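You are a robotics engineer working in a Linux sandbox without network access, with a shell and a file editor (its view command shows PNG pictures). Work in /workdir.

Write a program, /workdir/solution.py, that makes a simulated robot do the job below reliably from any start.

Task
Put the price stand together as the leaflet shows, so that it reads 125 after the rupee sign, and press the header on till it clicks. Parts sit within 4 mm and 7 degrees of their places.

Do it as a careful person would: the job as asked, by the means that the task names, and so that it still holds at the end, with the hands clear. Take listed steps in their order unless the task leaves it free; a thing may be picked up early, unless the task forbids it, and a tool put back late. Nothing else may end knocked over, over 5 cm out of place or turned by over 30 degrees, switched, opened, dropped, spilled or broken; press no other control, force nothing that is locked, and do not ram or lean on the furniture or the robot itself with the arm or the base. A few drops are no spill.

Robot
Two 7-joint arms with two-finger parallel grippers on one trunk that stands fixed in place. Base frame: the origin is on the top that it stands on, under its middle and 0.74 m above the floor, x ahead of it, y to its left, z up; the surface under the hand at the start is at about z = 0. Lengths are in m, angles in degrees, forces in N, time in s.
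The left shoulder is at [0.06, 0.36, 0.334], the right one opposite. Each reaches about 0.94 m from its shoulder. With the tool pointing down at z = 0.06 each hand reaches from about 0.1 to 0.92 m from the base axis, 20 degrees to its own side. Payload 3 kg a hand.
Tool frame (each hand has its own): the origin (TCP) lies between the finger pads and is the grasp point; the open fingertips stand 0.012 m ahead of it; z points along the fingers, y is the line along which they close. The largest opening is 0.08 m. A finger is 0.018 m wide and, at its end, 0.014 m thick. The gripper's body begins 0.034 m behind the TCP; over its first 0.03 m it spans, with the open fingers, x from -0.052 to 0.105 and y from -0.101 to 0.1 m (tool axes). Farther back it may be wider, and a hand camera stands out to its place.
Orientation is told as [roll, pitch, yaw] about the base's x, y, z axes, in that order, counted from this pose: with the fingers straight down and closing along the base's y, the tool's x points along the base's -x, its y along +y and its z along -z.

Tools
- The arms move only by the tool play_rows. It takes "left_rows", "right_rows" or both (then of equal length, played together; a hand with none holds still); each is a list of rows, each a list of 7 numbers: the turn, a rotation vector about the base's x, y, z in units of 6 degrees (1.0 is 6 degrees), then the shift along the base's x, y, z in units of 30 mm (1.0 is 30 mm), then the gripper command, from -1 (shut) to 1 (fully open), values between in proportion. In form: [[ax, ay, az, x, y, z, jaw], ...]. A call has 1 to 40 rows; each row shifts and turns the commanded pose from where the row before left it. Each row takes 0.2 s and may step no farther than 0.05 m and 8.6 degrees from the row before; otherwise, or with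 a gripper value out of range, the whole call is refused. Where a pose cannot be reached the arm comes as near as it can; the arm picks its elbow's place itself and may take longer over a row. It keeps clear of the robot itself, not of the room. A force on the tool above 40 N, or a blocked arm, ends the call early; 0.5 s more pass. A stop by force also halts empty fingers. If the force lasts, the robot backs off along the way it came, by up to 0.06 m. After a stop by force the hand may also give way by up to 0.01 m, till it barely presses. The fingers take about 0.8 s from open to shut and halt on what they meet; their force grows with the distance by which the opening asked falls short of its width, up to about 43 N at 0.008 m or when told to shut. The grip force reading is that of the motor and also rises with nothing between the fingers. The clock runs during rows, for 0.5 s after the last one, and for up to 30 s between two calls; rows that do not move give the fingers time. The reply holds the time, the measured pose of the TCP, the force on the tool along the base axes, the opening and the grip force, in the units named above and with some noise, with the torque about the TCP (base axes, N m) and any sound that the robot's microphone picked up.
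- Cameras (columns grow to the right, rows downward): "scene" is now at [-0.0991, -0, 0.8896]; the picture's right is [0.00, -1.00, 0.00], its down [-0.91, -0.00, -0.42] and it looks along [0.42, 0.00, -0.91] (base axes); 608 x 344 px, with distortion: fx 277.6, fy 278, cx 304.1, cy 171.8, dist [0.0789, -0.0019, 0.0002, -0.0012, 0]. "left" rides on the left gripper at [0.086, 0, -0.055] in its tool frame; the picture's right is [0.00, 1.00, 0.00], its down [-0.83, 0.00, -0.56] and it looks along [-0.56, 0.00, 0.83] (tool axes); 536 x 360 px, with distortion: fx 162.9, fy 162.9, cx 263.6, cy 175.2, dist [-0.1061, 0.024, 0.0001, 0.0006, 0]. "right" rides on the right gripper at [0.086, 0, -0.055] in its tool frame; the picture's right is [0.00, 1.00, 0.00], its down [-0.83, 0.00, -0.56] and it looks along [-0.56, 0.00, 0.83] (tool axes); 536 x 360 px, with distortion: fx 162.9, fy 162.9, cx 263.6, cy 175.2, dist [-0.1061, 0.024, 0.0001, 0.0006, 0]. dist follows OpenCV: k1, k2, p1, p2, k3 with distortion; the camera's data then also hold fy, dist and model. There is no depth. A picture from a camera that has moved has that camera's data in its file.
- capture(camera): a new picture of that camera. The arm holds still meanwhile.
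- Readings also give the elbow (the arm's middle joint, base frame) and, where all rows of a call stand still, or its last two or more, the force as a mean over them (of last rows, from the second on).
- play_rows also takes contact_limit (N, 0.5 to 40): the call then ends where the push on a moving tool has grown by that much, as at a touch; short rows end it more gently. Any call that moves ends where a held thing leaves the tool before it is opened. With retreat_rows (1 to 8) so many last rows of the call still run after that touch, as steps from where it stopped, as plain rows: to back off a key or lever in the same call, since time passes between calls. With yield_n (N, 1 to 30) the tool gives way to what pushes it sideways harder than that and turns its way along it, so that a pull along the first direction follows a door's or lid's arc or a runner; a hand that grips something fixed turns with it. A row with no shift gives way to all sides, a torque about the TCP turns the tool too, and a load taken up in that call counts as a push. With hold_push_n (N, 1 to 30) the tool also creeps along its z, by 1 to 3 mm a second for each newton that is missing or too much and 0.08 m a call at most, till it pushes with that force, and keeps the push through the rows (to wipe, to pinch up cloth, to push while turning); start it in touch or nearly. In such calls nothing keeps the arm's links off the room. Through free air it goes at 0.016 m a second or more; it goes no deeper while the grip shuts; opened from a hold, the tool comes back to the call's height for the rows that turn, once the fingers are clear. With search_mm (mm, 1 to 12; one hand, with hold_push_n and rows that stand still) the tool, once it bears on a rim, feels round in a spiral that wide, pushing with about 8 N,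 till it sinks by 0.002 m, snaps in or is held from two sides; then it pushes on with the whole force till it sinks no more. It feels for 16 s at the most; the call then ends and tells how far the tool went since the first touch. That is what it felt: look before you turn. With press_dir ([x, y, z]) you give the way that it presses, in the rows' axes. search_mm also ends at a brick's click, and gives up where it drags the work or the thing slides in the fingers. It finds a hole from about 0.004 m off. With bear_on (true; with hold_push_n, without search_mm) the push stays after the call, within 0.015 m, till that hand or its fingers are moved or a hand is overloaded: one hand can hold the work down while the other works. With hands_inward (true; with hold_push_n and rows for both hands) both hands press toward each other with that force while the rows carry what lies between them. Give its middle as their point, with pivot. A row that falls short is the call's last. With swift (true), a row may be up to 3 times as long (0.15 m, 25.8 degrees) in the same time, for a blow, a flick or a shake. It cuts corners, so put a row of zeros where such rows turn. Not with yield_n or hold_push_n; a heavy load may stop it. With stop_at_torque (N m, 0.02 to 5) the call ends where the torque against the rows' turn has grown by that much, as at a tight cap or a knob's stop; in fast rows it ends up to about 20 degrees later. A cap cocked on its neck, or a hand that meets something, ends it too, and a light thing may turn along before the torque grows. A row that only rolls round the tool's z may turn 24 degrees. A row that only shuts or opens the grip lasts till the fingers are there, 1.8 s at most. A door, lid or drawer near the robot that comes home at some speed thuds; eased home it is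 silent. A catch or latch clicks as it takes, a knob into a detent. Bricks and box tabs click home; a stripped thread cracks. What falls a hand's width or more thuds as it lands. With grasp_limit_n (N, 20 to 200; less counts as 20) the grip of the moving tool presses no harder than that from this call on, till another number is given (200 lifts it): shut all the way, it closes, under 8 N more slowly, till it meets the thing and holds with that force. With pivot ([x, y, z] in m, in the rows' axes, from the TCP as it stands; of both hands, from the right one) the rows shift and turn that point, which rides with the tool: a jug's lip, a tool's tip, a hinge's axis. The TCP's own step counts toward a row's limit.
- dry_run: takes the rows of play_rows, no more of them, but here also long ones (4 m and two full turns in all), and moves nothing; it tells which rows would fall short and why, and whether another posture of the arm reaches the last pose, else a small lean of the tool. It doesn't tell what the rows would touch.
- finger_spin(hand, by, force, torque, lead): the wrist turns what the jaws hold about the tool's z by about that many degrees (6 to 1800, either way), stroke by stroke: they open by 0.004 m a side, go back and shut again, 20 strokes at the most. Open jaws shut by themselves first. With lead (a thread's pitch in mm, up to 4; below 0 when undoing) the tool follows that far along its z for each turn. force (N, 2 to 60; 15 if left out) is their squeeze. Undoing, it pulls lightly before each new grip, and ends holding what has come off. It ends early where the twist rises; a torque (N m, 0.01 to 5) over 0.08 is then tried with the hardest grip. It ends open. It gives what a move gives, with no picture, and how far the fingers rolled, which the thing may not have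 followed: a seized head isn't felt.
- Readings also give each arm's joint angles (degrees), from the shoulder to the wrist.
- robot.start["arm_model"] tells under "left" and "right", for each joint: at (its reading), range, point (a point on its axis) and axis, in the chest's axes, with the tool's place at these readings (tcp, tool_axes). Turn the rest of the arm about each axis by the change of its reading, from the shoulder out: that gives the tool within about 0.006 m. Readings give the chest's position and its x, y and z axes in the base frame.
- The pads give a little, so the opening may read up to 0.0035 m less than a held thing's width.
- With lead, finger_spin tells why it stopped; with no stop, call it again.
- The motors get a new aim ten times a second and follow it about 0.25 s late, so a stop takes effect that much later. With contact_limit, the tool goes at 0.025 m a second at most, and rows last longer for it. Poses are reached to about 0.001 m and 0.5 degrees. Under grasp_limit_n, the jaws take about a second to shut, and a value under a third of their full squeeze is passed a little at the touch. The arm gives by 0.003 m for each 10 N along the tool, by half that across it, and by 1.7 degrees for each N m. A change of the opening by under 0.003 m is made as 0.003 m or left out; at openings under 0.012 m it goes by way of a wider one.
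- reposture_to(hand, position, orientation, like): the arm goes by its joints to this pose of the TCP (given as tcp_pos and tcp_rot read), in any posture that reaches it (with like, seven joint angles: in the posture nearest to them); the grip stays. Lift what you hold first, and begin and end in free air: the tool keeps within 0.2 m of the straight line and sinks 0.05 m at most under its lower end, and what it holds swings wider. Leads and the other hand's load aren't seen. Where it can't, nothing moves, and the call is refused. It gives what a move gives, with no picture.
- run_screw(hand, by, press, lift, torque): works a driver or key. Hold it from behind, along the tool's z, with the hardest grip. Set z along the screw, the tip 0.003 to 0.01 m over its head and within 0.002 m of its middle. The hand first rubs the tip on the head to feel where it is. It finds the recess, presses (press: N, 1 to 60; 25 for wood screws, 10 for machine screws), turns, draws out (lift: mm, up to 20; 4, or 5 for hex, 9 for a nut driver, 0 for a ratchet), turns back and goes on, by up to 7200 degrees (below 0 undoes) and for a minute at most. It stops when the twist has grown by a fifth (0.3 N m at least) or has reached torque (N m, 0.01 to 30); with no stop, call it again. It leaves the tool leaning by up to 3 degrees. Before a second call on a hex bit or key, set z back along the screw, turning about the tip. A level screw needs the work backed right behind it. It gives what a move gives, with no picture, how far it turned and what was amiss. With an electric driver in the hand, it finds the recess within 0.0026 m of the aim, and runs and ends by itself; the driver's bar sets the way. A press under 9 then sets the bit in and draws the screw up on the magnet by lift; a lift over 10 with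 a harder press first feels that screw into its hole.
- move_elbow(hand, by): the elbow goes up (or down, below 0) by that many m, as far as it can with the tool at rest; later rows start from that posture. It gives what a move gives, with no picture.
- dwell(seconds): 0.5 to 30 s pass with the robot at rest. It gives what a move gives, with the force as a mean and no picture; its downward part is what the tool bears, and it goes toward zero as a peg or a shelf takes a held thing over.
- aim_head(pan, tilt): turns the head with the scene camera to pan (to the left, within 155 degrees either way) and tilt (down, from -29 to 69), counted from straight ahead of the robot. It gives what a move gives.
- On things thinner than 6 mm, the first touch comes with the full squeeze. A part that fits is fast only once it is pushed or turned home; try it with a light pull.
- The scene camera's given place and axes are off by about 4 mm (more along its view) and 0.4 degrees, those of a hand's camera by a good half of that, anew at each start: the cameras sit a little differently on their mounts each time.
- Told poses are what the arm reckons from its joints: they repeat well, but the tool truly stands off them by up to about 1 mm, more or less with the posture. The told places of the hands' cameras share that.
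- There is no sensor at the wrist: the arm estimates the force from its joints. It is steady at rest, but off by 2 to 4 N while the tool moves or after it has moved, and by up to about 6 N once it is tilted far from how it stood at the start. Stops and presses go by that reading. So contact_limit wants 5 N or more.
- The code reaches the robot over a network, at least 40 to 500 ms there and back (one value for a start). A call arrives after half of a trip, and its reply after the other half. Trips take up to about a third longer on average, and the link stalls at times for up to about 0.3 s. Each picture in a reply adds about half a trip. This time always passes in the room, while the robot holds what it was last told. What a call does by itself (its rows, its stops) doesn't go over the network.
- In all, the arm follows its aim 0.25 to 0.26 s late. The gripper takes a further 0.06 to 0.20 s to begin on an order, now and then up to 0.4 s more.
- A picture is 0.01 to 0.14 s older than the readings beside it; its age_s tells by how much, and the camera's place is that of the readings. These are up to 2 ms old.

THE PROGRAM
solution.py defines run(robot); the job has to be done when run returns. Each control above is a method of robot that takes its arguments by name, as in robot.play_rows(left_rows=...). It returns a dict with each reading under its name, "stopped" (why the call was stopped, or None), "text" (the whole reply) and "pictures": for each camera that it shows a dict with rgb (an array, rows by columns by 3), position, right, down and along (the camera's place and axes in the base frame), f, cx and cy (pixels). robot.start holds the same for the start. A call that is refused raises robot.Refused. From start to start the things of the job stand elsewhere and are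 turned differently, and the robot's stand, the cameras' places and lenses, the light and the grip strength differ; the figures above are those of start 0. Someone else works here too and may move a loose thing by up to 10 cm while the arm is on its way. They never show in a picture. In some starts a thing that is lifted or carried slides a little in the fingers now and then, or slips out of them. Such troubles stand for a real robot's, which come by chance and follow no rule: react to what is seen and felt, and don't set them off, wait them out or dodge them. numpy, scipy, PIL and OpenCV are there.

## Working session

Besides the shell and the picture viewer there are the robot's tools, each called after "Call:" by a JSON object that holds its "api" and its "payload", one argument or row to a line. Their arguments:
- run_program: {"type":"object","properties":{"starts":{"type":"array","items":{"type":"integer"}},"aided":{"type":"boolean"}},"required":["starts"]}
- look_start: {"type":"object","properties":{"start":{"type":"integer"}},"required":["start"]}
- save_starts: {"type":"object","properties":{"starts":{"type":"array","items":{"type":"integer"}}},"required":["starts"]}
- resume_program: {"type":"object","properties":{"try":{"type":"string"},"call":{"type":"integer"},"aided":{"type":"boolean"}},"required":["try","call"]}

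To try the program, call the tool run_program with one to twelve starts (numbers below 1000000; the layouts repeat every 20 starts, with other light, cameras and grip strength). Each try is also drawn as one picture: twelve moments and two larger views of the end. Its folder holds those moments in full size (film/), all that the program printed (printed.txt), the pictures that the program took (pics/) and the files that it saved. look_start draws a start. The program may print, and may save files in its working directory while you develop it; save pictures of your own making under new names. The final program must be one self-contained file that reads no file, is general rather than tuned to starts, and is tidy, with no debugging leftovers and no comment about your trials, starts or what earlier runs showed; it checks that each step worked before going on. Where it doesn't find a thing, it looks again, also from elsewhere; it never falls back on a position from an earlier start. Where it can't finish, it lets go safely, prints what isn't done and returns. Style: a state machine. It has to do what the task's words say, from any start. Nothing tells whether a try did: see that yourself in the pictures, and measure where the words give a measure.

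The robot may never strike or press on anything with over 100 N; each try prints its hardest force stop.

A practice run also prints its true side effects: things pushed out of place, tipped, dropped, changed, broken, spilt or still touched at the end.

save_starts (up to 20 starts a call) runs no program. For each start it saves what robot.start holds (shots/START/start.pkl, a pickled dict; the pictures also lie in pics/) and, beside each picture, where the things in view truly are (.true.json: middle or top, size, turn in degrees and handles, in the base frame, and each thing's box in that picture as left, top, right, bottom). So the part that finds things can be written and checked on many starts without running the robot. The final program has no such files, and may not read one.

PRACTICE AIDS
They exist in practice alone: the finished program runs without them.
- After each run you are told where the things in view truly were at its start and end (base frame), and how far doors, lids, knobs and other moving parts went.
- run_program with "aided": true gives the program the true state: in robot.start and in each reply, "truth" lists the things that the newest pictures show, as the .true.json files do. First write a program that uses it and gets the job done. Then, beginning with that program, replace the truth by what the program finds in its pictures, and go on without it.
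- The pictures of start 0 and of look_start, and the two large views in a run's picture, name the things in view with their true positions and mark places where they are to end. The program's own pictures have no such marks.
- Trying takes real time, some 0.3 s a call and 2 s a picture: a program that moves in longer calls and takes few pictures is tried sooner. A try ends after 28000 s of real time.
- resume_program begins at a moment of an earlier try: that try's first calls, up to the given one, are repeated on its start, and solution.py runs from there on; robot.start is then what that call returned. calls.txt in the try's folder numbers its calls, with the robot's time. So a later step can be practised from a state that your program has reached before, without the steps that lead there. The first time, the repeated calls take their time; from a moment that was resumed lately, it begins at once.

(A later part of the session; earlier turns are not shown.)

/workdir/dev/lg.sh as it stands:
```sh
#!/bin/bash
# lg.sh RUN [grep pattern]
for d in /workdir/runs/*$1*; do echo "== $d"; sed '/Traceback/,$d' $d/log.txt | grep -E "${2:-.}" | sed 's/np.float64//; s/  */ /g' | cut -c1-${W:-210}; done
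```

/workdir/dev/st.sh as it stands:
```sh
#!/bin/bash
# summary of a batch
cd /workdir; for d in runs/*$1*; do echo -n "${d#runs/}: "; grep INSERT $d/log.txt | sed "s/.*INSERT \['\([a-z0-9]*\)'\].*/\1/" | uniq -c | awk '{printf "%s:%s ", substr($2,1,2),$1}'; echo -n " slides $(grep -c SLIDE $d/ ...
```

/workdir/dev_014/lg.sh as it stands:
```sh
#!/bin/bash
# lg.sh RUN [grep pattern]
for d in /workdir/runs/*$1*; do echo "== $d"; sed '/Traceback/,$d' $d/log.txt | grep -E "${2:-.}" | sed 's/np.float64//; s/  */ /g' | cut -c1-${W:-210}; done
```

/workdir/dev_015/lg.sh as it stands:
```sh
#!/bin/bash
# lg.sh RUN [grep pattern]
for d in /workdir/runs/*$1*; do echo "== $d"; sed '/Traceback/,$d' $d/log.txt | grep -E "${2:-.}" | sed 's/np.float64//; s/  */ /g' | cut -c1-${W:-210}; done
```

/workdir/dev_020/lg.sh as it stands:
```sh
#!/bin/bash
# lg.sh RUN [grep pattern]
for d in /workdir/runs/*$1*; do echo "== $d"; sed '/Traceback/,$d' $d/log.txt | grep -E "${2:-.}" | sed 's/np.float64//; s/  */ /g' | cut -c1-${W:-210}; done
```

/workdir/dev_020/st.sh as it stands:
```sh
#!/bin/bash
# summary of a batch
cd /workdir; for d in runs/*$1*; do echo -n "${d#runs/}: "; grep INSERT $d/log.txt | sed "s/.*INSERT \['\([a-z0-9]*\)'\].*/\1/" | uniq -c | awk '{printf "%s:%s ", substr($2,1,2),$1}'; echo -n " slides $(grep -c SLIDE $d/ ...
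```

Call:
{"api": "run_program", "payload": {
  "starts": [80,81,83,84,85,86,87,91,94,97,99,100],
  "aided": true
}}

```text
start 80: the program ran to its end; ended at 670 s after 438 calls; force stops 0; side effects: none; picture: runs/020_start80/film.png
truly, at the start (base frame, m): price stand foot middle [0.293, 0.029, 0.023], turned -23.0 degrees; square stem middle [0.213, 0.269, 0.049], turned -83.0 degrees; price frame middle [0.345, 0.285, 0.057], turned -83.0 degrees; rupee sign tile middle [0.235, -0.211, 0.043], turned -102.0 degrees; figure one tile middle [0.29, -0.289, 0.065], turned -102.0 degrees; figure two tile middle [0.317, -0.163, 0.065], turned -102.0 degrees; figure five tile middle [0.249, -0.149, 0.043], turned -102.0 degrees; offer header middle [0.271, 0.276, 0.053], turned -83.0 degrees; price stand leaflet middle [0.502, 0.031, 0.133], turned -90.0 degrees; parts holder middle [0.281, 0.277, 0.017], turned -83.0 degrees; figure three tile middle [0.303, -0.226, 0.065], turned -102.0 degrees
truly, at the end (base frame, m): price stand foot middle [0.293, 0.029, 0.023], turned -23.0 degrees; square stem middle [0.293, 0.029, 0.057], turned -113.0 degrees; price frame middle [0.293, 0.029, 0.118], turned -113.0 degrees; rupee sign tile middle [0.322, 0.095, 0.142], turned -113.0 degrees; figure one tile middle [0.303, 0.051, 0.142], turned -113.0 degrees; figure two tile middle [0.285, 0.007, 0.142], turned -113.0 degrees; figure five tile middle [0.265, -0.037, 0.142], turned -113.0 degrees; offer header middle [0.293, 0.029, 0.192], turned -113.0 degrees; price stand leaflet middle [0.502, 0.031, 0.133], turned -90.0 degrees; parts holder middle [0.281, 0.277, 0.017], turned -83.0 degrees; figure three tile middle [0.303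, -0.226, 0.065], turned -102.0 degrees; tile holder middle [0.269, -0.219, 0.02], turned -102.0 degrees; figure seven tile middle [0.221, -0.274, 0.043], turned -102.0 degrees
The stand reads: rupee 1 2 5

start 81: the program ran to its end; ended at 527 s after 350 calls; force stops 0; side effects: none; picture: runs/020_start81/film.png
truly, at the start (base frame, m): price stand foot middle [0.28, 0.079, 0.023], turned 134.0 degrees; square stem middle [0.264, 0.323, 0.049], turned -85.0 degrees; price frame middle [0.396, 0.335, 0.057], turned -85.0 degrees; rupee sign tile middle [0.281, -0.16, 0.043], turned -93.0 degrees; figure one tile middle [0.347, -0.228, 0.065], turned -93.0 degrees; figure two tile middle [0.354, -0.1, 0.065], turned -93.0 degrees; figure five tile middle [0.284, -0.096, 0.043], turned -93.0 degrees; offer header middle [0.322, 0.328, 0.053], turned -85.0 degrees; figure three tile middle [0.351, -0.164, 0.065], turned -93.0 degrees; price stand leaflet middle [0.582, 0.102, 0.133], turned -91.0 degrees; parts holder middle [0.332, 0.329, 0.017], turned -85.0 degrees; tile holder middle [0.316, -0.162, 0.02], turned -93.0 degrees; figure seven tile middle [0.277, -0.224, 0.043], turned -93.0 degrees
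truly, at the end (base frame, m): price stand foot middle [0.28, 0.079, 0.023], turned 134.0 degrees; square stem middle [0.28, 0.079, 0.057], turned -136.0 degrees; price frame middle [0.28, 0.079, 0.118], turned -135.0 degrees; rupee sign tile middle [0.331, 0.13, 0.142], turned -135.0 degrees; figure one tile middle [0.298, 0.096, 0.142], turned -135.0 degrees; figure two tile middle [0.263, 0.063, 0.142], turned -135.0 degrees; figure five tile middle [0.229, 0.028, 0.142], turned -135.0 degrees; offer header middle [0.28, 0.079, 0.192], turned -135.0 degrees; parts holder middle [0.333, 0.329, 0.017], turned -85.0 degrees; figure three tile middle [0.351, -0.164, 0.065], turned -93.0 degrees; price stand leaflet middle [0.582, 0.102, 0.133], turned -91.0 degrees; tile holder middle [0.316, -0.162, 0.02], turned -93.0 degrees
The stand reads: rupee 1 2 5

start 83: the program ran to its end; ended at 548 s after 405 calls; force stops 0; side effects: none; picture: runs/020_start83/film.png
truly, at the start (base frame, m): price stand foot middle [0.356, 0.098, 0.023], turned 89.0 degrees; square stem middle [0.266, 0.308, 0.049], turned -95.0 degrees; price frame middle [0.398, 0.297, 0.057], turned -95.0 degrees; rupee sign tile middle [0.281, -0.162, 0.043], turned -93.0 degrees; figure one tile middle [0.347, -0.23, 0.065], turned -93.0 degrees; figure two tile middle [0.355, -0.103, 0.065], turned -93.0 degrees; figure five tile middle [0.285, -0.098, 0.043], turned -93.0 degrees; offer header middle [0.324, 0.303, 0.053], turned -95.0 degrees; price stand leaflet middle [0.587, 0.153, 0.133], turned -81.0 degrees; parts holder middle [0.334, 0.303, 0.017], turned -95.0 degrees; figure three tile middle [0.351, -0.166, 0.065], turned -93.0 degrees; tile holder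 middle [0.316, -0.164, 0.02], turned -93.0 degrees; figure seven tile middle [0.277, -0.226, 0.043], turned -93.0 degrees
truly, at the end (base frame, m): price stand foot middle [0.356, 0.098, 0.023], turned 89.0 degrees; square stem middle [0.356, 0.098, 0.057], turned -91.0 degrees; price frame middle [0.357, 0.098, 0.118], turned -91.0 degrees; rupee sign tile middle [0.358, 0.17, 0.142], turned -91.0 degrees; figure one tile middle [0.357, 0.122, 0.142], turned -91.0 degrees; figure two tile middle [0.356, 0.074, 0.142], turned -91.0 degrees; figure five tile middle [0.355, 0.026, 0.142], turned -91.0 degrees; offer header middle [0.357, 0.098, 0.192], turned -91.0 degrees; parts holder middle [0.334, 0.303, 0.017], turned -95.0 degrees; figure three tile middle [0.35, -0.166, 0.065], turned -93.0 degrees; price stand leaflet middle [0.587, 0.153, 0.133], turned -81.0 degrees; tile holder middle [0.315, -0.164, 0.02], turned -93.0 degrees; figure seven tile middle [0.277, -0.226, 0.043], turned -93.0 degrees
The stand reads: rupee 1 2 5

start 84: the program ran to its end; ended at 514 s after 428 calls; force stops 0; side effects: none; picture: runs/020_start84/film.png
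truly, at the start (base frame, m): price stand foot middle [0.302, 0.027, 0.023], turned -63.0 degrees; square stem middle [0.263, 0.298, 0.049], turned -87.0 degrees; price frame middle [0.396, 0.305, 0.057], turned -87.0 degrees; rupee sign tile middle [0.29, -0.205, 0.043], turned -90.0 degrees; figure one tile middle [0.36, -0.269, 0.065], turned -90.0 degrees; figure two tile middle [0.36, -0.141, 0.065], turned -90.0 degrees; figure five tile middle [0.29, -0.141, 0.043], turned -90.0 degrees; offer header middle [0.321, 0.301, 0.053], turned -87.0 degrees; price stand leaflet middle [0.559, 0.112, 0.133], turned -94.0 degrees; figure three tile middle [0.36, -0.205, 0.065], turned -90.0 degrees; parts holder middle [0.331, 0.301, 0.017], turned -87.0 degrees; tile holder middle [0.325, -0.205, 0.02], turned -90.0 degrees; figure seven tile middle [0.29, -0.269, 0.043], turned -90.0 degrees
truly, at the end (base frame, m): price stand foot middle [0.302, 0.027, 0.023], turned -63.0 degrees; square stem middle [0.302, 0.027, 0.057], turned -63.0 degrees; price frame middle [0.302, 0.027, 0.118], turned -63.0 degrees; rupee sign tile middle [0.268, 0.091, 0.142], turned -63.0 degrees; figure one tile middle [0.29, 0.049, 0.142], turned -63.0 degrees; figure two tile middle [0.312, 0.005, 0.142], turned -63.0 degrees; figure five tile middle [0.335, -0.037, 0.142], turned -62.0 degrees; offer header middle [0.302, 0.027, 0.192], turned -62.0 degrees; figure three tile middle [0.36, -0.205, 0.065], turned -90.0 degrees; tile holder middle [0.325, -0.205, 0.02], turned -90.0 degrees; figure seven tile middle [0.29, -0.269, 0.043], turned -90.0 degrees; price stand leaflet middle [0.559, 0.112, 0.133], turned -94.0 degrees; parts holder middle [0.331, 0.301, 0.017],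 turned -87.0 degrees
The stand reads: rupee 1 2 5

start 85: the program ran to its end; ended at 572 s after 314 calls; force stops 0; side effects: none; picture: runs/020_start85/film.png
truly, at the start (base frame, m): price stand foot middle [0.289, 0.06, 0.023], turned 36.0 degrees; square stem middle [0.217, 0.325, 0.049], turned -83.0 degrees; price frame middle [0.349, 0.34, 0.057], turned -83.0 degrees; rupee sign tile middle [0.23, -0.156, 0.043], turned -94.0 degrees; figure one tile middle [0.296, -0.224, 0.065], turned -94.0 degrees; figure two tile middle [0.304, -0.097, 0.065], turned -94.0 degrees; figure five tile middle [0.234, -0.092, 0.043], turned -94.0 degrees; offer header middle [0.275, 0.332, 0.053], turned -83.0 degrees; price stand leaflet middle [0.531, 0.049, 0.133], turned -91.0 degrees; figure three tile middle [0.3, -0.161, 0.065], turned -94.0 degrees; tile holder middle [0.265, -0.158, 0.02], turned -94.0 degrees; parts holder middle [0.285, 0.333, 0.017], turned -83.0 degrees; figure seven tile middle [0.226, -0.22, 0.043], turned -94.0 degrees
truly, at the end (base frame, m): price stand foot middle [0.286, 0.062, 0.023], turned 37.0 degrees; square stem middle [0.286, 0.062, 0.057], turned -143.0 degrees; price frame middle [0.286, 0.062, 0.118], turned -143.0 degrees; rupee sign tile middle [0.344, 0.104, 0.142], turned -143.0 degrees; figure one tile middle [0.306, 0.076, 0.142], turned -143.0 degrees; figure two tile middle [0.267, 0.047, 0.142], turned -144.0 degrees; figure five tile middle [0.228, 0.019, 0.142], turned -143.0 degrees; offer header middle [0.286, 0.062, 0.192], turned -144.0 degrees; parts holder middle [0.285, 0.333, 0.017], turned -83.0 degrees; price stand leaflet middle [0.531, 0.049, 0.133], turned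 -91.0 degrees; figure three tile middle [0.3, -0.16, 0.065], turned -94.0 degrees; tile holder middle [0.265, -0.158, 0.02], turned -94.0 degrees; figure seven tile middle [0.226, -0.22, 0.043], turned -94.0 degrees
The stand reads: rupee 1 2 5

start 86: the program ran to its end; ended at 498 s after 367 calls; force stops 0; side effects: none; picture: runs/020_start86/film.png
truly, at the start (base frame, m): price stand foot middle [0.318, 0.035, 0.023], turned -12.0 degrees; square stem middle [0.216, 0.259, 0.049], turned -85.0 degrees; price frame middle [0.348, 0.269, 0.057], turned -85.0 degrees; rupee sign tile middle [0.238, -0.206, 0.043], turned -88.0 degrees; figure one tile middle [0.311, -0.267, 0.065], turned -88.0 degrees; figure two tile middle [0.306, -0.139, 0.065], turned -88.0 degrees; figure five tile middle [0.236, -0.142, 0.043], turned -88.0 degrees; offer header middle [0.274, 0.263, 0.053], turned -85.0 degrees; price stand leaflet middle [0.526, 0.019, 0.133], turned -88.0 degrees; figure three tile middle [0.308, -0.203, 0.065], turned -88.0 degrees; tile holder middle [0.273, -0.204, 0.02], turned -88.0 degrees; figure seven tile middle [0.241, -0.27, 0.043], turned -88.0 degrees; parts holder middle [0.284, 0.264, 0.017], turned -85.0 degrees
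truly, at the end (base frame, m): price stand foot middle [0.318, 0.035, 0.023], turned -12.0 degrees; square stem middle [0.318, 0.035, 0.057], turned -102.0 degrees; price frame middle [0.318, 0.035, 0.118], turned -102.0 degrees; rupee sign tile middle [0.332, 0.106, 0.142], turned -102.0 degrees; figure one tile middle [0.322, 0.059, 0.142], turned -102.0 degrees; figure two tile middle [0.313, 0.012, 0.142], turned -102.0 degrees; figure five tile middle [0.303, -0.036, 0.142], turned -102.0 degrees; offer header middle [0.318, 0.035, 0.192], turned -102.0 degrees; price stand leaflet middle [0.526, 0.019, 0.133], turned -88.0 degrees; figure three tile middle [0.308, -0.203, 0.065], turned -88.0 degrees; parts holder middle [0.284, 0.264, 0.017], turned -85.0 degrees; tile holder middle [0.273, -0.204, 0.02], turned -88.0 degrees; figure seven tile middle [0.241, -0.269, 0.043], turned -88.0 degrees
The stand reads: rupee 1 2 5

start 87: the program ran to its end; ended at 407 s after 334 calls; force stops 0; side effects: none; picture: runs/020_start87/film.png
truly, at the start (base frame, m): price stand foot middle [0.314, 0.045, 0.023], turned -75.0 degrees; square stem middle [0.262, 0.305, 0.049], turned -90.0 degrees; price frame middle [0.395, 0.305, 0.057], turned -90.0 degrees; rupee sign tile middle [0.293, -0.161, 0.043], turned -89.0 degrees; figure one tile middle [0.364, -0.224, 0.065], turned -89.0 degrees; figure two tile middle [0.361, -0.096, 0.065], turned -89.0 degrees; figure five tile middle [0.291, -0.097, 0.043], turned -89.0 degrees; offer header middle [0.32, 0.305, 0.053], turned -90.0 degrees; parts holder middle [0.33, 0.305, 0.017], turned -90.0 degrees; price stand leaflet middle [0.588, 0.018, 0.133], turned -83.0 degrees;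 figure three tile middle [0.363, -0.16, 0.065], turned -89.0 degrees; tile holder middle [0.328, -0.16, 0.02], turned -89.0 degrees; figure seven tile middle [0.294, -0.225, 0.043], turned -89.0 degrees
truly, at the end (base frame, m): price stand foot middle [0.314, 0.045, 0.023], turned -75.0 degrees; square stem middle [0.314, 0.045, 0.057], turned -165.0 degrees; price frame middle [0.314, 0.045, 0.118], turned -75.0 degrees; rupee sign tile middle [0.295, 0.115, 0.142], turned -75.0 degrees; figure one tile middle [0.308, 0.069, 0.142], turned -75.0 degrees; figure two tile middle [0.321, 0.022, 0.142], turned -75.0 degrees; figure five tile middle [0.333, -0.025, 0.142], turned -75.0 degrees; offer header middle [0.314, 0.045, 0.192], turned -75.0 degrees; figure three tile middle [0.362, -0.16, 0.065], turned -89.0 degrees; tile holder middle [0.327, -0.16, 0.02], turned -89.0 degrees; figure seven tile middle [0.294, -0.225, 0.043], turned -89.0 degrees; price stand leaflet middle [0.588, 0.018, 0.133], turned -83.0 degrees; parts holder middle [0.33, 0.305, 0.017], turned -90.0 degrees
The stand reads: rupee 1 2 5

start 91: the program ran to its end; ended at 466 s after 380 calls; force stops 0; side effects: none; picture: runs/020_start91/film.png
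truly, at the start (base frame, m): price stand foot middle [0.246, 0.025, 0.023], turned -51.0 degrees; square stem middle [0.21, 0.252, 0.049], turned -75.0 degrees; price frame middle [0.338, 0.286, 0.057], turned -75.0 degrees; rupee sign tile middle [0.218, -0.207, 0.043], turned -101.0 degrees; figure one tile middle [0.274, -0.284, 0.065], turned -101.0 degrees; figure two tile middle [0.299, -0.158, 0.065], turned -101.0 degrees; figure five tile middle [0.231, -0.145, 0.043], turned -101.0 degrees; offer header middle [0.266, 0.267, 0.053], turned -75.0 degrees; price stand leaflet middle [0.536, 0.003, 0.133], turned -93.0 degrees; figure three tile middle [0.287, -0.221, 0.065], turned -101.0 degrees; tile holder middle [0.252, -0.214, 0.02], turned -101.0 degrees; parts holder middle [0.275, 0.269, 0.017], turned -75.0 degrees
truly, at the end (base frame, m): price stand foot middle [0.246, 0.025, 0.023], turned -51.0 degrees; square stem middle [0.246, 0.025, 0.057], turned -51.0 degrees; price frame middle [0.246, 0.025, 0.118], turned -141.0 degrees; rupee sign tile middle [0.302, 0.07, 0.142], turned -141.0 degrees; figure one tile middle [0.264, 0.04, 0.142], turned -141.0 degrees; figure two tile middle [0.227, 0.01, 0.142], turned -141.0 degrees; figure five tile middle [0.19, -0.021, 0.142], turned -141.0 degrees; offer header middle [0.246, 0.025, 0.192], turned -140.0 degrees; parts holder middle [0.275, 0.269, 0.017], turned -75.0 degrees; figure three tile middle [0.287, -0.221, 0.065], turned -101.0 degrees; price stand leaflet middle [0.536, 0.003, 0.133], turned -93.0 degrees; tile holder middle [0.252, -0.214, 0.02], turned -101.0 degrees; figure seven tile middle [0.205, -0.27, 0.043], turned -101.0 degrees
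The stand reads: rupee 1 2 5

start 94: the program ran to its end; ended at 447 s after 336 calls; force stops 0; side effects: none; picture: runs/020_start94/film.png
truly, at the start (base frame, m): price stand foot middle [0.295, 0.051, 0.023], turned -2.0 degrees; square stem middle [0.216, 0.295, 0.049], turned -87.0 degrees; price frame middle [0.349, 0.302, 0.057], turned -87.0 degrees; rupee sign tile middle [0.235, -0.159, 0.043], turned -96.0 degrees; figure one tile middle [0.298, -0.23, 0.065], turned -96.0 degrees; figure two tile middle [0.312, -0.103, 0.065], turned -96.0 degrees; figure five tile middle [0.243, -0.095, 0.043], turned -96.0 degrees; offer header middle [0.274, 0.298, 0.053], turned -87.0 degrees; price stand leaflet middle [0.526, 0.114, 0.133], turned -93.0 degrees; figure three tile middle [0.305, -0.167, 0.065], turned -96.0 degrees; parts holder middle [0.284, 0.298, 0.017], turned -87.0 degrees; tile holder middle [0.27, -0.163, 0.02], turned -96.0 degrees
truly, at the end (base frame, m): price stand foot middle [0.295, 0.051, 0.023], turned -3.0 degrees; square stem middle [0.295, 0.051, 0.057], turned -93.0 degrees; price frame middle [0.295, 0.051, 0.118], turned -93.0 degrees; rupee sign tile middle [0.298, 0.123, 0.142], turned -92.0 degrees; figure one tile middle [0.296, 0.075, 0.142], turned -93.0 degrees; figure two tile middle [0.293, 0.027, 0.142], turned -93.0 degrees; figure five tile middle [0.291, -0.021, 0.142], turned -93.0 degrees; offer header middle [0.295, 0.051, 0.192], turned -93.0 degrees; figure three tile middle [0.305, -0.167, 0.065], turned -96.0 degrees; tile holder middle [0.27, -0.163, 0.02], turned -96.0 degrees; price stand leaflet middle [0.526, 0.114, 0.133], turned -93.0 degrees; figure seven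 tile middle [0.228, -0.223, 0.043], turned -96.0 degrees; parts holder middle [0.284, 0.298, 0.017], turned -87.0 degrees
The stand reads: rupee 1 2 5

start 97: the program ran to its end; ended at 471 s after 358 calls; force stops 0; side effects: none; picture: runs/020_start97/film.png
truly, at the start (base frame, m): price stand foot middle [0.286, 0.063, 0.023], turned -165.0 degrees; square stem middle [0.26, 0.311, 0.049], turned -95.0 degrees; price frame middle [0.393, 0.299, 0.057], turned -95.0 degrees; rupee sign tile middle [0.264, -0.159, 0.043], turned -98.0 degrees; figure one tile middle [0.324, -0.232, 0.065], turned -98.0 degrees; figure two tile middle [0.342, -0.105, 0.065], turned -98.0 degrees; figure five tile middle [0.273, -0.095, 0.043], turned -98.0 degrees; offer header middle [0.318, 0.305, 0.053], turned -95.0 degrees; price stand leaflet middle [0.583, 0.134, 0.133], turned -98.0 degrees; figure three tile middle [0.333, -0.169, 0.065], turned -98.0 degrees; tile holder middle [0.299, -0.164, 0.02], turned -98.0 degrees; parts holder middle [0.328, 0.304, 0.017], turned -95.0 degrees; figure seven tile middle [0.255, -0.222, 0.043], turned -98.0 degrees
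truly, at the end (base frame, m): price stand foot middle [0.286, 0.063, 0.023], turned -165.0 degrees; square stem middle [0.286, 0.063, 0.057], turned -75.0 degrees; price frame middle [0.286, 0.063, 0.118], turned -75.0 degrees; rupee sign tile middle [0.267, 0.133, 0.142], turned -74.0 degrees; figure one tile middle [0.28, 0.086, 0.142], turned -74.0 degrees; figure two tile middle [0.293, 0.04, 0.142], turned -75.0 degrees; figure five tile middle [0.306, -0.006, 0.142], turned -75.0 degrees; offer header middle [0.286, 0.063, 0.192], turned -74.0 degrees; figure three tile middle [0.333, -0.169, 0.065], turned -98.0 degrees; tile holder middle [0.299, -0.164, 0.02], turned -98.0 degrees; figure seven tile middle [0.255, -0.222, 0.043], turned -98.0 degrees; parts holder middle [0.328, 0.304, 0.017], turned -95.0 degrees; price stand leaflet middle [0.583, 0.134, 0.133], turned -98.0 degrees
The stand reads: ? ? ? ?

start 99: the program ran to its end; ended at 218 s after 147 calls; force stops 0; side effects: none; picture: runs/020_start99/film.png
truly, at the start (base frame, m): price stand foot middle [0.215, 0.057, 0.023], turned 80.0 degrees; square stem middle [0.208, 0.264, 0.049], turned -85.0 degrees; price frame middle [0.34, 0.275, 0.057], turned -85.0 degrees; rupee sign tile middle [0.234, -0.213, 0.043], turned -91.0 degrees; figure one tile middle [0.303, -0.279, 0.065], turned -91.0 degrees; figure two tile middle [0.305, -0.151, 0.065], turned -91.0 degrees; figure five tile middle [0.235, -0.149, 0.043], turned -91.0 degrees; offer header middle [0.266, 0.269, 0.053], turned -85.0 degrees; figure three tile middle [0.304, -0.215, 0.065], turned -91.0 degrees; tile holder middle [0.269, -0.214, 0.02], turned -91.0 degrees; price stand leaflet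 middle [0.514, 0.102, 0.133], turned -85.0 degrees; figure seven tile middle [0.233, -0.277, 0.043], turned -91.0 degrees; parts holder middle [0.275, 0.27, 0.017], turned -85.0 degrees
truly, at the end (base frame, m): price stand foot middle [0.154, 0.055, 0.023], turned 80.0 degrees; square stem middle [0.154, 0.055, 0.057], turned -100.0 degrees; price frame middle [0.154, 0.055, 0.118], turned -100.0 degrees; rupee sign tile middle [0.234, -0.213, 0.043], turned -91.0 degrees; figure one tile middle [0.303, -0.279, 0.065], turned -91.0 degrees; figure two tile middle [0.305, -0.151, 0.065], turned -91.0 degrees; figure five tile middle [0.235, -0.149, 0.043], turned -91.0 degrees; offer header middle [0.265, 0.269, 0.053], turned -85.0 degrees; parts holder middle [0.275, 0.27, 0.017], turned -85.0 degrees; figure three tile middle [0.304, -0.215, 0.065], turned -91.0 degrees; tile holder middle [0.269, -0.214, 0.02], turned -91.0 degrees; figure seven tile middle [0.233, -0.277, 0.043], turned -91.0 degrees; price stand leaflet middle [0.514, 0.102, 0.133], turned -85.0 degrees
Not done: rupee, 1, 2, 5, header (no arm can reach the next part)

start 100: the program ran to its end; ended at 592 s after 385 calls; force stops 0; side effects: none; picture: runs/020_start100/film.png
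truly, at the start (base frame, m): price stand foot middle [0.293, 0.029, 0.023], turned -23.0 degrees; square stem middle [0.213, 0.269, 0.049], turned -83.0 degrees; price frame middle [0.345, 0.285, 0.057], turned -83.0 degrees; rupee sign tile middle [0.235, -0.211, 0.043], turned -102.0 degrees; figure one tile middle [0.29, -0.289, 0.065], turned -102.0 degrees; figure two tile middle [0.317, -0.163, 0.065], turned -102.0 degrees; figure five tile middle [0.249, -0.149, 0.043], turned -102.0 degrees; offer header middle [0.271, 0.276, 0.053], turned -83.0 degrees; price stand leaflet middle [0.502, 0.031, 0.133], turned -90.0 degrees; figure three tile middle [0.303, -0.226, 0.065], turned -102.0 degrees; tile holder middle [0.269, -0.219, 0.02], turned -102.0 degrees; figure seven tile middle [0.221, -0.274, 0.043], turned -102.0 degrees; parts holder middle [0.281, 0.277, 0.017], turned -83.0 degrees
truly, at the end (base frame, m): price stand foot middle [0.293, 0.029, 0.023], turned -23.0 degrees; square stem middle [0.293, 0.029, 0.057], turned -113.0 degrees; price frame middle [0.293, 0.03, 0.118], turned -113.0 degrees; rupee sign tile middle [0.321, 0.096, 0.142], turned -113.0 degrees; figure one tile middle [0.302, 0.052, 0.142], turned -113.0 degrees; figure two tile middle [0.283, 0.008, 0.142], turned -113.0 degrees; figure five tile middle [0.265, -0.037, 0.142], turned -113.0 degrees; offer header middle [0.293, 0.03, 0.192], turned -113.0 degrees; price stand leaflet middle [0.502, 0.031, 0.133], turned -90.0 degrees; parts holder middle [0.281, 0.277, 0.017], turned -83.0 degrees; figure three tile middle [0.303, -0.226, 0.065], turned -102.0 degrees; tile holder middle [0.269, -0.218, 0.02], turned -102.0 degrees; figure seven tile middle [0.221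, -0.273, 0.043], turned -102.0 degrees
The stand reads: rupee 1 2 5
```

```bash
cd /workdir; dev/st.sh 020_; W=200 dev/lg.sh 020_start99 | grep -v sign | awk '$1>=18' | cut -c1-170 | grep -v "grip\|home_in\|seen" | head -90
```

```text
020_start100: st:1 fr:1 ru:4 1:1 2:1 5:2 he:1  slides 0 t=591.9
020_start80: st:1 fr:1 ru:8 1:1 2:1 5:1 he:1  slides 1 t=670.2
020_start81: st:1 fr:1 ru:2 1:1 2:2 5:2 he:1  slides 0 t=527.1
020_start83: st:1 fr:1 ru:1 1:1 2:2 5:2 he:1  slides 2 | 51 LOST ['stem'] h=213.0 | 111 LOST ['frame'] h=77.3 t=548.3
020_start84: st:1 fr:1 ru:1 1:1 2:1 5:7 he:1  slides 0 t=514.1
020_start85: st:1 fr:1 ru:1 1:1 2:1 5:1 he:1  slides 0 t=571.2
020_start86: st:1 fr:1 ru:1 1:1 2:1 5:3 he:1  slides 2 t=498.1
020_start87: st:1 fr:1 ru:1 1:1 2:1 5:3 he:1  slides 0 t=406.6
020_start91: st:1 fr:1 ru:4 1:1 2:1 5:1 he:1  slides 3 t=466.3
020_start94: st:1 fr:1 ru:1 1:1 2:1 5:1 he:1  slides 2 t=447.0
020_start97: st:1 fr:1 ru:2 1:1 2:1 5:2 he:1  slides 0 t=471.0
020_start99: st:1 fr:1  slides 0 | 147 GIVE_UP ['rupee']  t=218.2
== /workdir/runs/020_start99
 19 30.6 track True 2 tile h s0.93 T[-0.5 1.7 -0.8]/-0.1/t0 ; stem s0.48 [0. 0. 0. 0. 0. 0.] T[-0.5 3.4 -0.6]/-0.6/t0
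 20 32.9 CHOOSE ['stem'] l 
 20 32.9 ARRANGE ['stem'] l 
 20 32.9 outlook [0.64 0.12 6. 0.8 0.06 0.57 0.08]
 21 32.9 plan l foot c0.1 o0 y-90 l0 0>0
 23 44.1 track True 1 foot s0.92 T[ 0.4 1.9 -0.3]/-0.5/t0 ; stem s0.00 [0. 0. 0. 0. 0. 0.] T[-0.5 3.4 -0.6]/-0.6/t0
 27 47.1 trial foot 0.27 [213.9 57.4 3. ]
 27 47.1 trial foot 0.31 [180.1 56.9 -0.4]
 27 47.1 trial foot 0.13 [-41.3 -16.9 -2.3]
 27 47.1 trial foot 0.17 [492.5 3.3 2.4]
 27 47.1 track False 3 foot s0.21 T[64.4 1.9 -0.3]/-0.5/t0 ; stem s0.00 [0. 0. 0. 0. 0. 0.] T[-0.5 3.4 -0.6]/-0.6/t0
 27 47.1 slide foot [-21. -36. 0.] True [0. 0. 0.]
 27 47.1 SURVEY ['stem'] l 
 36 60.8 trial foot 0.29 [214.8 47.6 -0.2]
 36 60.8 trial foot 0.29 [-10.2 -0.7 -0.5]
 36 60.8 trial foot 0.12 [322.5 345.9 0. ]
 36 60.8 track True 4 foot s0.97 T[0.2 1.4 0.3]/0.4/t0 ; parts s0.98 ; stem s0.70 [-0. -0.2 -0. -0. -0.1 0.1] T[-0.9 1.5 -0.6]/-0.3/t0
 36 60.8 CHOOSE ['stem'] l 
 36 60.8 ARRANGE ['stem'] l 
 36 60.8 outlook [0.76 0.17 6. 1.25 0.39 0.01 0.13]
 37 60.8 plan l foot c0.6 o0 y-90 l0 0>0
 39 71.1 track True 1 foot s0.92 T[ 0.2 2.1 -0.1]/0.3/t0 ; stem s0.00 [-0. -0.2 -0. -0. -0.1 0.1] T[-0.9 1.5 -0.6]/-0.3/t0
 43 74.2 track True 3 foot s0.98 T[ 0.8 0.6 -0.7]/0.4/t0 ; stem s0.00 [-0. -0.2 -0. -0. -0.1 0.1] T[-0.9 1.5 -0.6]/-0.3/t0
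 50 83.4 slide foot [ 21. -36. 0.] True [ 2. -3. 0.]
 50 83.4 SURVEY ['stem'] l 
 59 95.9 track True 4 foot s0.97 T[-0.4 2.2 0.3]/0.4/t0 ; parts s0.98 ; stem s0.74 [ 0. -0.2 -0. -0. -0.1 -0.1] T[-0.9 1.8 -0.4]/-0.5/t0
 59 95.9 CHOOSE ['stem'] l 
 59 95.9 ARRANGE ['stem'] l 
 59 95.9 outlook [0.72 0.17 6. 1.23 0.33 0.01 0.13]
 59 95.9 CHOOSE ['stem'] l 
 59 95.9 SWAP_ARMS ['stem'] l 
 66 120.4 SURVEY ['stem'] r 
 74 129.9 track True 4 foot s0.98 T[-0.7 1.3 0.1]/0.5/t0 ; parts s0.98 T[-0.6 0.5 -8.4]/-0.3/t0 ; stem s0.76 [-0.1 0.1 -0. -0. 0.2 -0.1] T[-1.4 1. -1. ]/-0.4/t0
 74 129.9 CHOOSE ['stem'] r 
 75 129.9 plan r stem c0.8 o0 y90 l0 90>90
 75 129.9 PICK ['stem'] r 
 77 132.7 track True 1 parts s0.92 T[-0.7 1. -8.4]/-0.4/t0 ; stem s0.53 [ 0.3 -0.2 -0. 0. 0.3 -0.1] T[-1. 1.3 -1. ]/-0.5/t0
 81 135.7 track True 3 parts s0.97 T[-0.9 0.2 -8.3]/-0.4/t0 ; stem s0.67 [ 0. -0. 0.1 0.1 0.2 0.2] T[-1.5 0.6 -0.7]/-0.2/t0
 90 144.6 noted [ 0.6 0.4 0. -0.2 -0. 0.1] T[-0.9 -0.4 -0.7]/-0.1/t0 s0.80
 91 146.3 CARRY ['stem'] r h=15.9 F=[-1.7 -1.6 -0.6] w=19.9 
 94 150.8 track True 1 foot s0.92 T[-1.3 2.1 -0.2]/0.6/t0 ; stem s0.90 [ 0. -0.5 0.2 -0.2 -0. -0. ] T[ 0.2 -0.6 0.1]/-0.4/t0
 94 150.8 ALIGN ['stem'] r h=211.6 F=[0.9 0.3 0.8] w=19.9 
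 96 152.7 track True 2 foot s0.97 T[-1.6 1.7 -0.1]/0.5/t0 ; stem s0.94 [-0. -0.6 0.3 -0.1 -0.1 -0. ] T[0.1 0. 0.2]/-0.3/t0
 98 154.1 track True 3 foot s0.98 T[-1.6 1.9 -0.2]/0.5/t0 ; stem s0.95 [-0. -0.6 0.3 -0.1 -0.1 -0. ] T[-0.1 -0. 0.3]/0.2/t0
101 156.7 track True 4 foot s0.99 T[-1.6 1.8 -0.2]/0.5/t0 ; stem s0.93 [-0. -0.6 0.3 -0.1 -0.1 -0. ] T[ 0.1 -0.2 0.2]/-0.4/t1
101 156.7 INSERT ['stem'] r h=39.6 F=[-0.4 -3.1 0.9] w=19.9 D [-2. 1.7 0.4] mount [-2.03 -0.52 -1.54 -0.13 0.1 0.17]
106 163.1 pushed 6 h=30.46 over mouth -1.34 F [-1.9 -2.4 3.7]
107 168.1 !! play_rows {'hold_push_n': 10, 'search_mm': 3, 'press_dir': [0, 0, -1]} STOP the right tool went since the first touch: [0.0009, -0.0014, -0.0304] | stopped i
107 168.1 PRESS ['stem'] r h=-0.0 F=[-1.7 -1.3 2.7] w=19.9 
108 170.1 pushed 20 h=-0.13 over mouth -31.93 F [-2.4 -1.7 2.2]
108 170.1 RELEASE ['stem'] r h=-0.1 F=[-2.4 -1.7 2.2] w=19.9 
110 172.7 CHECK ['stem'] r h=39.8 F=[0.4 0.8 0.3] w=35.9 
114 174.9 track True 2 foot s0.98 T[-1.7 0.8 -0.3]/0.3/t0 ; stem s0.79 [-0. 0.3 -0.2 0.4 0.1 0.7] T[-1.6 0.8 -0.7]/1.1/t0
114 174.9 track True 2 foot s0.98 T[-1.7 0.8 -0.3]/0.3/t0 ; stem s0.79 [-0. 0.3 -0.2 0.4 0.1 0.7] T[-1.6 0.8 -0.7]/1.1/t0
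114 174.9 CHOOSE ['frame'] r 
116 177.4 plan r frame c0.2 o0 y90 l0 0>0
116 177.4 PICK ['frame'] r 
118 180.3 track True 1 parts s0.94 T[-0.1 1.6 -8.4]/-0.3/t0 ; frame s0.73 [-0.3 -0.2 0. 0. 0.1 0. ] T[-0.6 1.7 -0.4]/-0.3/t0
122 183.3 track True 3 parts s0.96 T[-0.1 1.5 -8. ]/-0.4/t0 ; frame s0.93 [-0.1 -0.2 -0.1 -0. -0. -0.1] T[-0.5 1.6 -0.2]/-0.5/t0
126 188.4 noted [ 1. 0.2 0. -0.1 0. 0. ] T[-0.7 0.6 -0.2]/-0.4/t0 s0.90
127 190.3 CARRY ['frame'] r h=-37.2 F=[-1.3 -0.6 -1.4] w=14.1 
130 195.1 track True 1 foot s0.90 T[0. 0.6 0.1]/0.4/t0 ; frame s0.90 [-0. 0.1 -0. -0.2 0. -0. ] T[-0.1 0.8 0.2]/-0.1/t1 ; stem s0.00 [0. 0. 0. 0. 0. 0.] T[ 0. 0.6 -0.1]/0
130 195.1 ALIGN ['frame'] r h=151.8 F=[-0.1 -1.1 2.5] w=14.1 
132 196.8 track True 2 foot s0.92 T[-0. 1.1 0.2]/0.4/t0 ; frame s0.91 [ 0. 0.1 -0. -0.2 0. 0. ] T[-0.7 0.8 -0.8]/0.4/t0 ; stem s0.36 [ 0.1 -0. -0. 0.2 0.4 -0.8] T[ 0.3 0.
134 198.4 track True 3 foot s0.95 T[-0.1 1.1 -0.2]/0.4/t0 ; frame s0.93 [ 0. 0.1 0. -0.2 0. 0. ] T[-0.2 0.5 -0.3]/-0.4/t1 ; stem s0.59 [-0. -0.1 -0.3 0.4 0.1 -0.4] T[-0.1
137 201.6 track True 4 foot s0.97 T[-0.2 1.1 -0.2]/0.3/t0 ; frame s0.95 [ 0. 0.1 0. -0.2 -0. 0. ] T[-0.1 -0.1 -0.4]/0.3/t0 ; stem s0.63 [ 0. -0.1 -0.3 0.4 0.1 -0.4] T[-0.
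137 201.6 INSERT ['frame'] r h=27.8 F=[-0.1 -2. 1.6] w=14.1 D [-0.8 -0.1 0.3] mount [-1.99 -0.5 -1.49 -0.15 0.05 0.21]
139 208.0 pushed 6 h=0.24 over mouth -19.96 F [-0.9 -1.8 2.4]
139 208.0 PRESS ['frame'] r h=0.2 F=[-0.9 -1.8 2.4] w=14.1 
140 210.6 pushed 20 h=0.04 over mouth -20.16 F [-0.2 -1.5 2.7]
140 210.6 RELEASE ['frame'] r h=0.0 F=[-0.2 -1.5 2.7] w=14.1 
142 213.1 CHECK ['frame'] r h=40.1 F=[-2.7 -0.9 -0.2] w=30.0 
146 215.7 track True 2 foot s0.93 T[-0.1 1. -0.2]/0.4/t0 ; frame s0.97 [-0.1 0. -0.1 -0.1 -0.1 -0.7] T[-0. 1.1 -0.1]/-0.2/t0 ; stem s0.00 [ 0.1 -0. -0.1 0. 0.1 0.2] T[ 0.
146 215.7 track True 2 foot s0.93 T[-0.1 1. -0.2]/0.4/t0 ; frame s0.97 [-0.1 0. -0.1 -0. -0.1 -0.7] T[ 0. 1.1 -0.1]/-0.2/t0 ; stem s0.00 [ 0.1 -0. -0.1 0. 0.1 0.2] T[ 0. 
146 215.7 CHOOSE ['rupee'] r 
147 218.2 MAKE_ROOM ['rupee'] r 
147 218.2 plan r rupee None
147 218.2 plan r rupee None
147 218.2 plan r rupee None
147 218.2 plan r rupee None
147 218.2 plan r rupee None
147 218.2 plan r rupee None
147 218.2 plan r rupee None
147 218.2 plan r rupee None
147 218.2 plan r rupee None
147 218.2 plan r rupee None
147 218.2 plan r rupee None
147 218.2 plan r rupee None
147 218.2 GIVE_UP ['rupee'] r 
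```

```bash
cd /workdir && tail -16 runs/020_start97/log.txt | cut -c1-200; W=140 dev/lg.sh 020_ 'SLIDE' | grep -v == | awk '{print $4}' | sort | uniq -c;  W=140 dev/lg.sh 020_ 'SLIDE (frame|header|stem)|==|!!' | grep -v "snap\|sank"
```

```text
346  456.6   grip 0.02 0.0199 F [ 1.8 -0.1  1.7]
347  458.2 CHECK ['header'] r  h=39.9 F=[ 0.6 -0.1 -1.5] w=19.9 
351  461.2   track True 2 foot s0.91  T[ 1.   0.9 -0.4]/-0.2/t0 ; header s0.96 [ 0.1 -0.1 -0.   0.2  0.3  0.6] T[ 1.3  0.7 -0.1]/-0.1/t0 ; frame s0.90 [ 0.1 -0.1 -0.  -0.3 -0.2  0.3] T[ 1.2  0.7 -0.1]
351  461.2   track True 2 foot s0.91  T[ 1.   0.9 -0.3]/-0.2/t0 ; header s0.96 [ 0.1 -0.1 -0.   0.2  0.3  0.6] T[ 1.3  0.7 -0.1]/-0.1/t0 ; frame s0.91 [ 0.1 -0.1 -0.  -0.2 -0.2  0.3] T[ 1.2  0.7 -0.1]
351  461.2   seen check header 0.96 z 78.0
351  461.2 FINISH [] r  
357  468.3   trial foot 0.54 [297.5  65.5   0.2]
357  468.3   trial foot 0.71 [273.9  59.4   0.1]
357  468.3   trial foot 0.21 [520.8  61.5  -0.5]
357  468.3   trial foot 0.32 [397.  211.1   0.5]
357  468.3   track True 2 foot s0.72  T[-10.   -3.    0.4]/-0.3/t0
357  468.3   sign rupee [0.22 0.22]
357  468.3   sign 1 [0.41 0.43]
357  468.3   sign 5 [0.27 0.38]
357  468.3   sign rupee [0.17 0.28]
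358  471.0 END cpu 498
      2 1
      1 2
      3 5
      3 rupee
      1 stem
== /workdir/runs/020_start100
 63 110.5 !! play_rows {'hold_push_n': 10, 'search_mm': 3, 'press_dir': [0, 0, -1]} STOP the right tool went since the first touch: [0.0006,
== /workdir/runs/020_start80
 62 112.0 !! play_rows {'hold_push_n': 10, 'search_mm': 3, 'press_dir': [0, 0, -1]} STOP the right tool went since the first touch: [0.0003,
== /workdir/runs/020_start81
 67 111.6 !! play_rows {'hold_push_n': 10, 'search_mm': 3, 'press_dir': [0, 0, -1]} STOP the right tool went since the first touch: [0.0001,
== /workdir/runs/020_start83
 51 80.7 !! play_rows {} STOP heard: thud | stopped in row 6 (right hand): the held thing left the tool; the commanded pose is now the measu
 78 116.3 SLIDE stem [-0. -0.1 14. 0. 0. 0. ] T[-1.2 0.1 -1. ]/-0.3/t0
111 158.7 !! play_rows {} STOP stopped in row 4 (right hand): the held thing left the tool; the commanded pose is now the measured one
== /workdir/runs/020_start84
== /workdir/runs/020_start85
== /workdir/runs/020_start86
 68 104.7 !! play_rows {'hold_push_n': 10, 'search_mm': 3, 'press_dir': [0, 0, -1]} STOP the right tool went since the first touch: [0.0014,
== /workdir/runs/020_start87
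 69 98.7 !! play_rows {'hold_push_n': 10, 'search_mm': 3, 'press_dir': [0, 0, -1]} STOP the right tool went since the first touch: [-0.0001,
== /workdir/runs/020_start91
== /workdir/runs/020_start94
== /workdir/runs/020_start97
 67 99.5 !! play_rows {'hold_push_n': 10, 'search_mm': 3, 'press_dir': [0, 0, -1]} STOP the right tool went since the first touch: [-0.0004,
== /workdir/runs/020_start99
107 168.1 !! play_rows {'hold_push_n': 10, 'search_mm': 3, 'press_dir': [0, 0, -1]} STOP the right tool went since the first touch: [0.0009,
```

```bash
cd /workdir && awk '$1>=46 && $1<=130' runs/020_start83/log.txt | grep -v "home_in\|grip\|PRESS\|pushed" | sed 's/  */ /g' | cut -c1-190 | head -50; python dev/replay.py 020_start97 357
```

```text
 49 76.8 noted [-0.1 -0. -0.2 0.1 0. 0. ] T[-1.4 -0.3 -0.9]/-0.3/t0 s0.90
 50 78.7 CARRY ['stem'] r h=16.2 F=[ 0. -1.8 0. ] w=19.9 
 51 80.7 !! play_rows {} STOP heard: thud | stopped in row 6 (right hand): the held thing left the tool; the commanded pose is now the measured one
 51 80.7 LOST ['stem'] r h=213.0 F=[-0.6 -1.4 1.1] w=0.0 
 53 83.8 SURVEY ['stem'] r 
 61 96.8 track True 4 foot s0.98 T[-0.4 -0.2 -0.3]/0.2/t0 ; parts s0.98 T[-0.9 -0.7 -8.8]/0.4/t0 ; stem s0.71 [-0. -0.5 -0.1 0. 0. -0.2] T[ 0.1 -0.8 -1.5]/0.2/t0
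 61 96.8 CHOOSE ['stem'] r 
 62 96.8 plan r stem c0.1 o0 y90 l0 90>90
 62 96.8 PICK ['stem'] r 
 64 99.7 track True 1 parts s0.93 T[-1.2 -0.6 -9.3]/0.4/t0 ; stem s0.53 [ 0. -0.3 -0. 0. -0. 0.1] T[-0.1 -0.5 -1.9]/0.4/t0
 68 103.0 track True 3 parts s0.96 T[-1.5 -1.1 -9.1]/0.4/t0 ; stem s0.81 [-0.1 -0.4 -0. 0.2 -0. 0. ] T[-0.6 -1.2 -1.6]/0.4/t0
 68 103.0 seen take_hold stem 0.82 z 6.0
 74 109.7 noted [-0.5 -0.4 -0.3 0.3 0. -0. ] T[-1.1 -0.3 -1.3]/0.5/t1 s0.80
 75 111.8 CARRY ['stem'] r h=15.8 F=[ 0.8 -1.3 0. ] w=19.1 
 78 116.3 SLIDE stem [-0. -0.1 14. 0. 0. 0. ] T[-1.2 0.1 -1. ]/-0.3/t0
 78 116.3 track True 1 foot s0.92 T[ 0. -0.3 -0.4]/0.2/t0 ; stem s0.89 [-0.1 -0.5 0.3 -0.2 0. -0. ] T[-0.6 -0. -0.7]/-0.3/t0
 78 116.3 ALIGN ['stem'] r h=198.0 F=[0.4 0.5 0.5] w=19.1 
 80 118.1 track True 2 foot s0.96 T[-0.2 -0.6 -1.1]/0.3/t0 ; stem s0.88 [-0.1 -0.5 0.6 -0.2 -0.1 -0. ] T[-1. 0.7 -0.2]/0.3/t0
 82 119.5 track True 3 foot s0.97 T[-0.4 -0.5 -1.1]/0.3/t0 ; stem s0.91 [-0.1 -0.6 0.7 -0.1 -0.1 -0. ] T[-0.2 -0.1 -0.6]/0.2/t0
 85 122.4 track True 4 foot s0.98 T[-0.6 -0.6 -1.2]/0.2/t0 ; stem s0.92 [-0.1 -0.7 0.7 0. -0.2 -0.1] T[-0.3 0.4 -0.6]/0.2/t0
 85 122.4 INSERT ['stem'] r h=38.9 F=[ 0.1 -0.6 1.4] w=19.1 D [-0.2 -0.9 0.7] mount [1.58 0.75 2.43 0.04 0.27 0.21]
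 91 134.6 RELEASE ['stem'] r h=0.5 F=[ 0.6 -2. 1.4] w=19.1 
 93 137.3 CHECK ['stem'] r h=40.5 F=[ 1. -1.8 0.8] w=36.2 
 97 139.8 track True 2 foot s0.97 T[-0.9 -0.4 -1.5]/0.3/t0 ; stem s0.84 [-0.1 0.1 -0.2 0.2 -0.1 0.6] T[-1. -0.4 -1.8]/0.9/t0
 97 139.8 track True 2 foot s0.97 T[-0.9 -0.4 -1.5]/0.3/t0 ; stem s0.84 [-0.1 0.1 -0.2 0.2 -0.1 0.6] T[-1. -0.4 -1.9]/0.9/t0
 97 139.8 seen check stem 0.84 z 14.2
 97 139.8 CHOOSE ['frame'] r 
 99 142.3 plan r frame c0.2 o0 y90 l0 0>0
 99 142.3 PICK ['frame'] r 
101 145.9 track True 1 parts s0.95 T[ 0.6 1.3 -8.2]/0.3/t0 ; frame s0.77 [-0.5 -0.3 0. 0. 0.1 0.2] T[-0.2 0.7 -0.1]/0.5/t0
105 149.3 track True 3 parts s0.97 T[-0. 1.1 -8.7]/0.3/t0 ; frame s0.92 [-0.1 -0.3 -0. -0. -0.1 -0. ] T[-0.5 0.6 -0.8]/0.3/t0
105 149.3 seen take_hold frame 0.93 z 18.0
109 155.0 noted [-0.3 0.3 0. -0.2 -0. -0. ] T[-0.2 0.9 -0.8]/0.3/t0 s0.90
110 157.2 CARRY ['frame'] r h=-36.8 F=[ 1.5 -0.4 -0.8] w=13.9 
111 158.7 !! play_rows {} STOP stopped in row 4 (right hand): the held thing left the tool; the commanded pose is now the measured one
111 158.7 LOST ['frame'] r h=77.3 F=[ 0.4 -0.8 1. ] w=0.0 
113 161.7 SURVEY ['frame'] r 
122 173.2 track True 4 foot s0.96 T[-0.2 -0.2 -0.4]/0.1/t0 ; parts s0.98 T[-0.4 0.3 -8.8]/0.4/t0 ; frame s0.76 [-0. -0.1 -0.1 -0. -0.2 -0.1] T[ 0. -0.1 -0.8]/0.3/t0 ; stem s0.76 [-0.1 -0.3 -
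122 173.2 CHOOSE ['frame'] r 
123 173.2 plan r frame c0.2 o0 y90 l0 0>0
123 173.2 PICK ['frame'] r 
125 177.2 track True 1 parts s0.94 T[-0.8 0.5 -9.1]/0.2/t0 ; frame s0.80 [ 0. 0.1 0. -0. 0.1 -0.1] T[-0.2 0.2 -1.1]/0.2/t0
129 180.6 track True 3 parts s0.96 T[-1.3 1.3 -8.7]/0.3/t0 ; frame s0.92 [ 0.1 -0.1 0. -0. -0. -0. ] T[-0.6 0.9 -0.8]/0.3/t0
129 180.6 seen take_hold frame 0.94 z 18.0
The stand reads: ? ? ? ?
```

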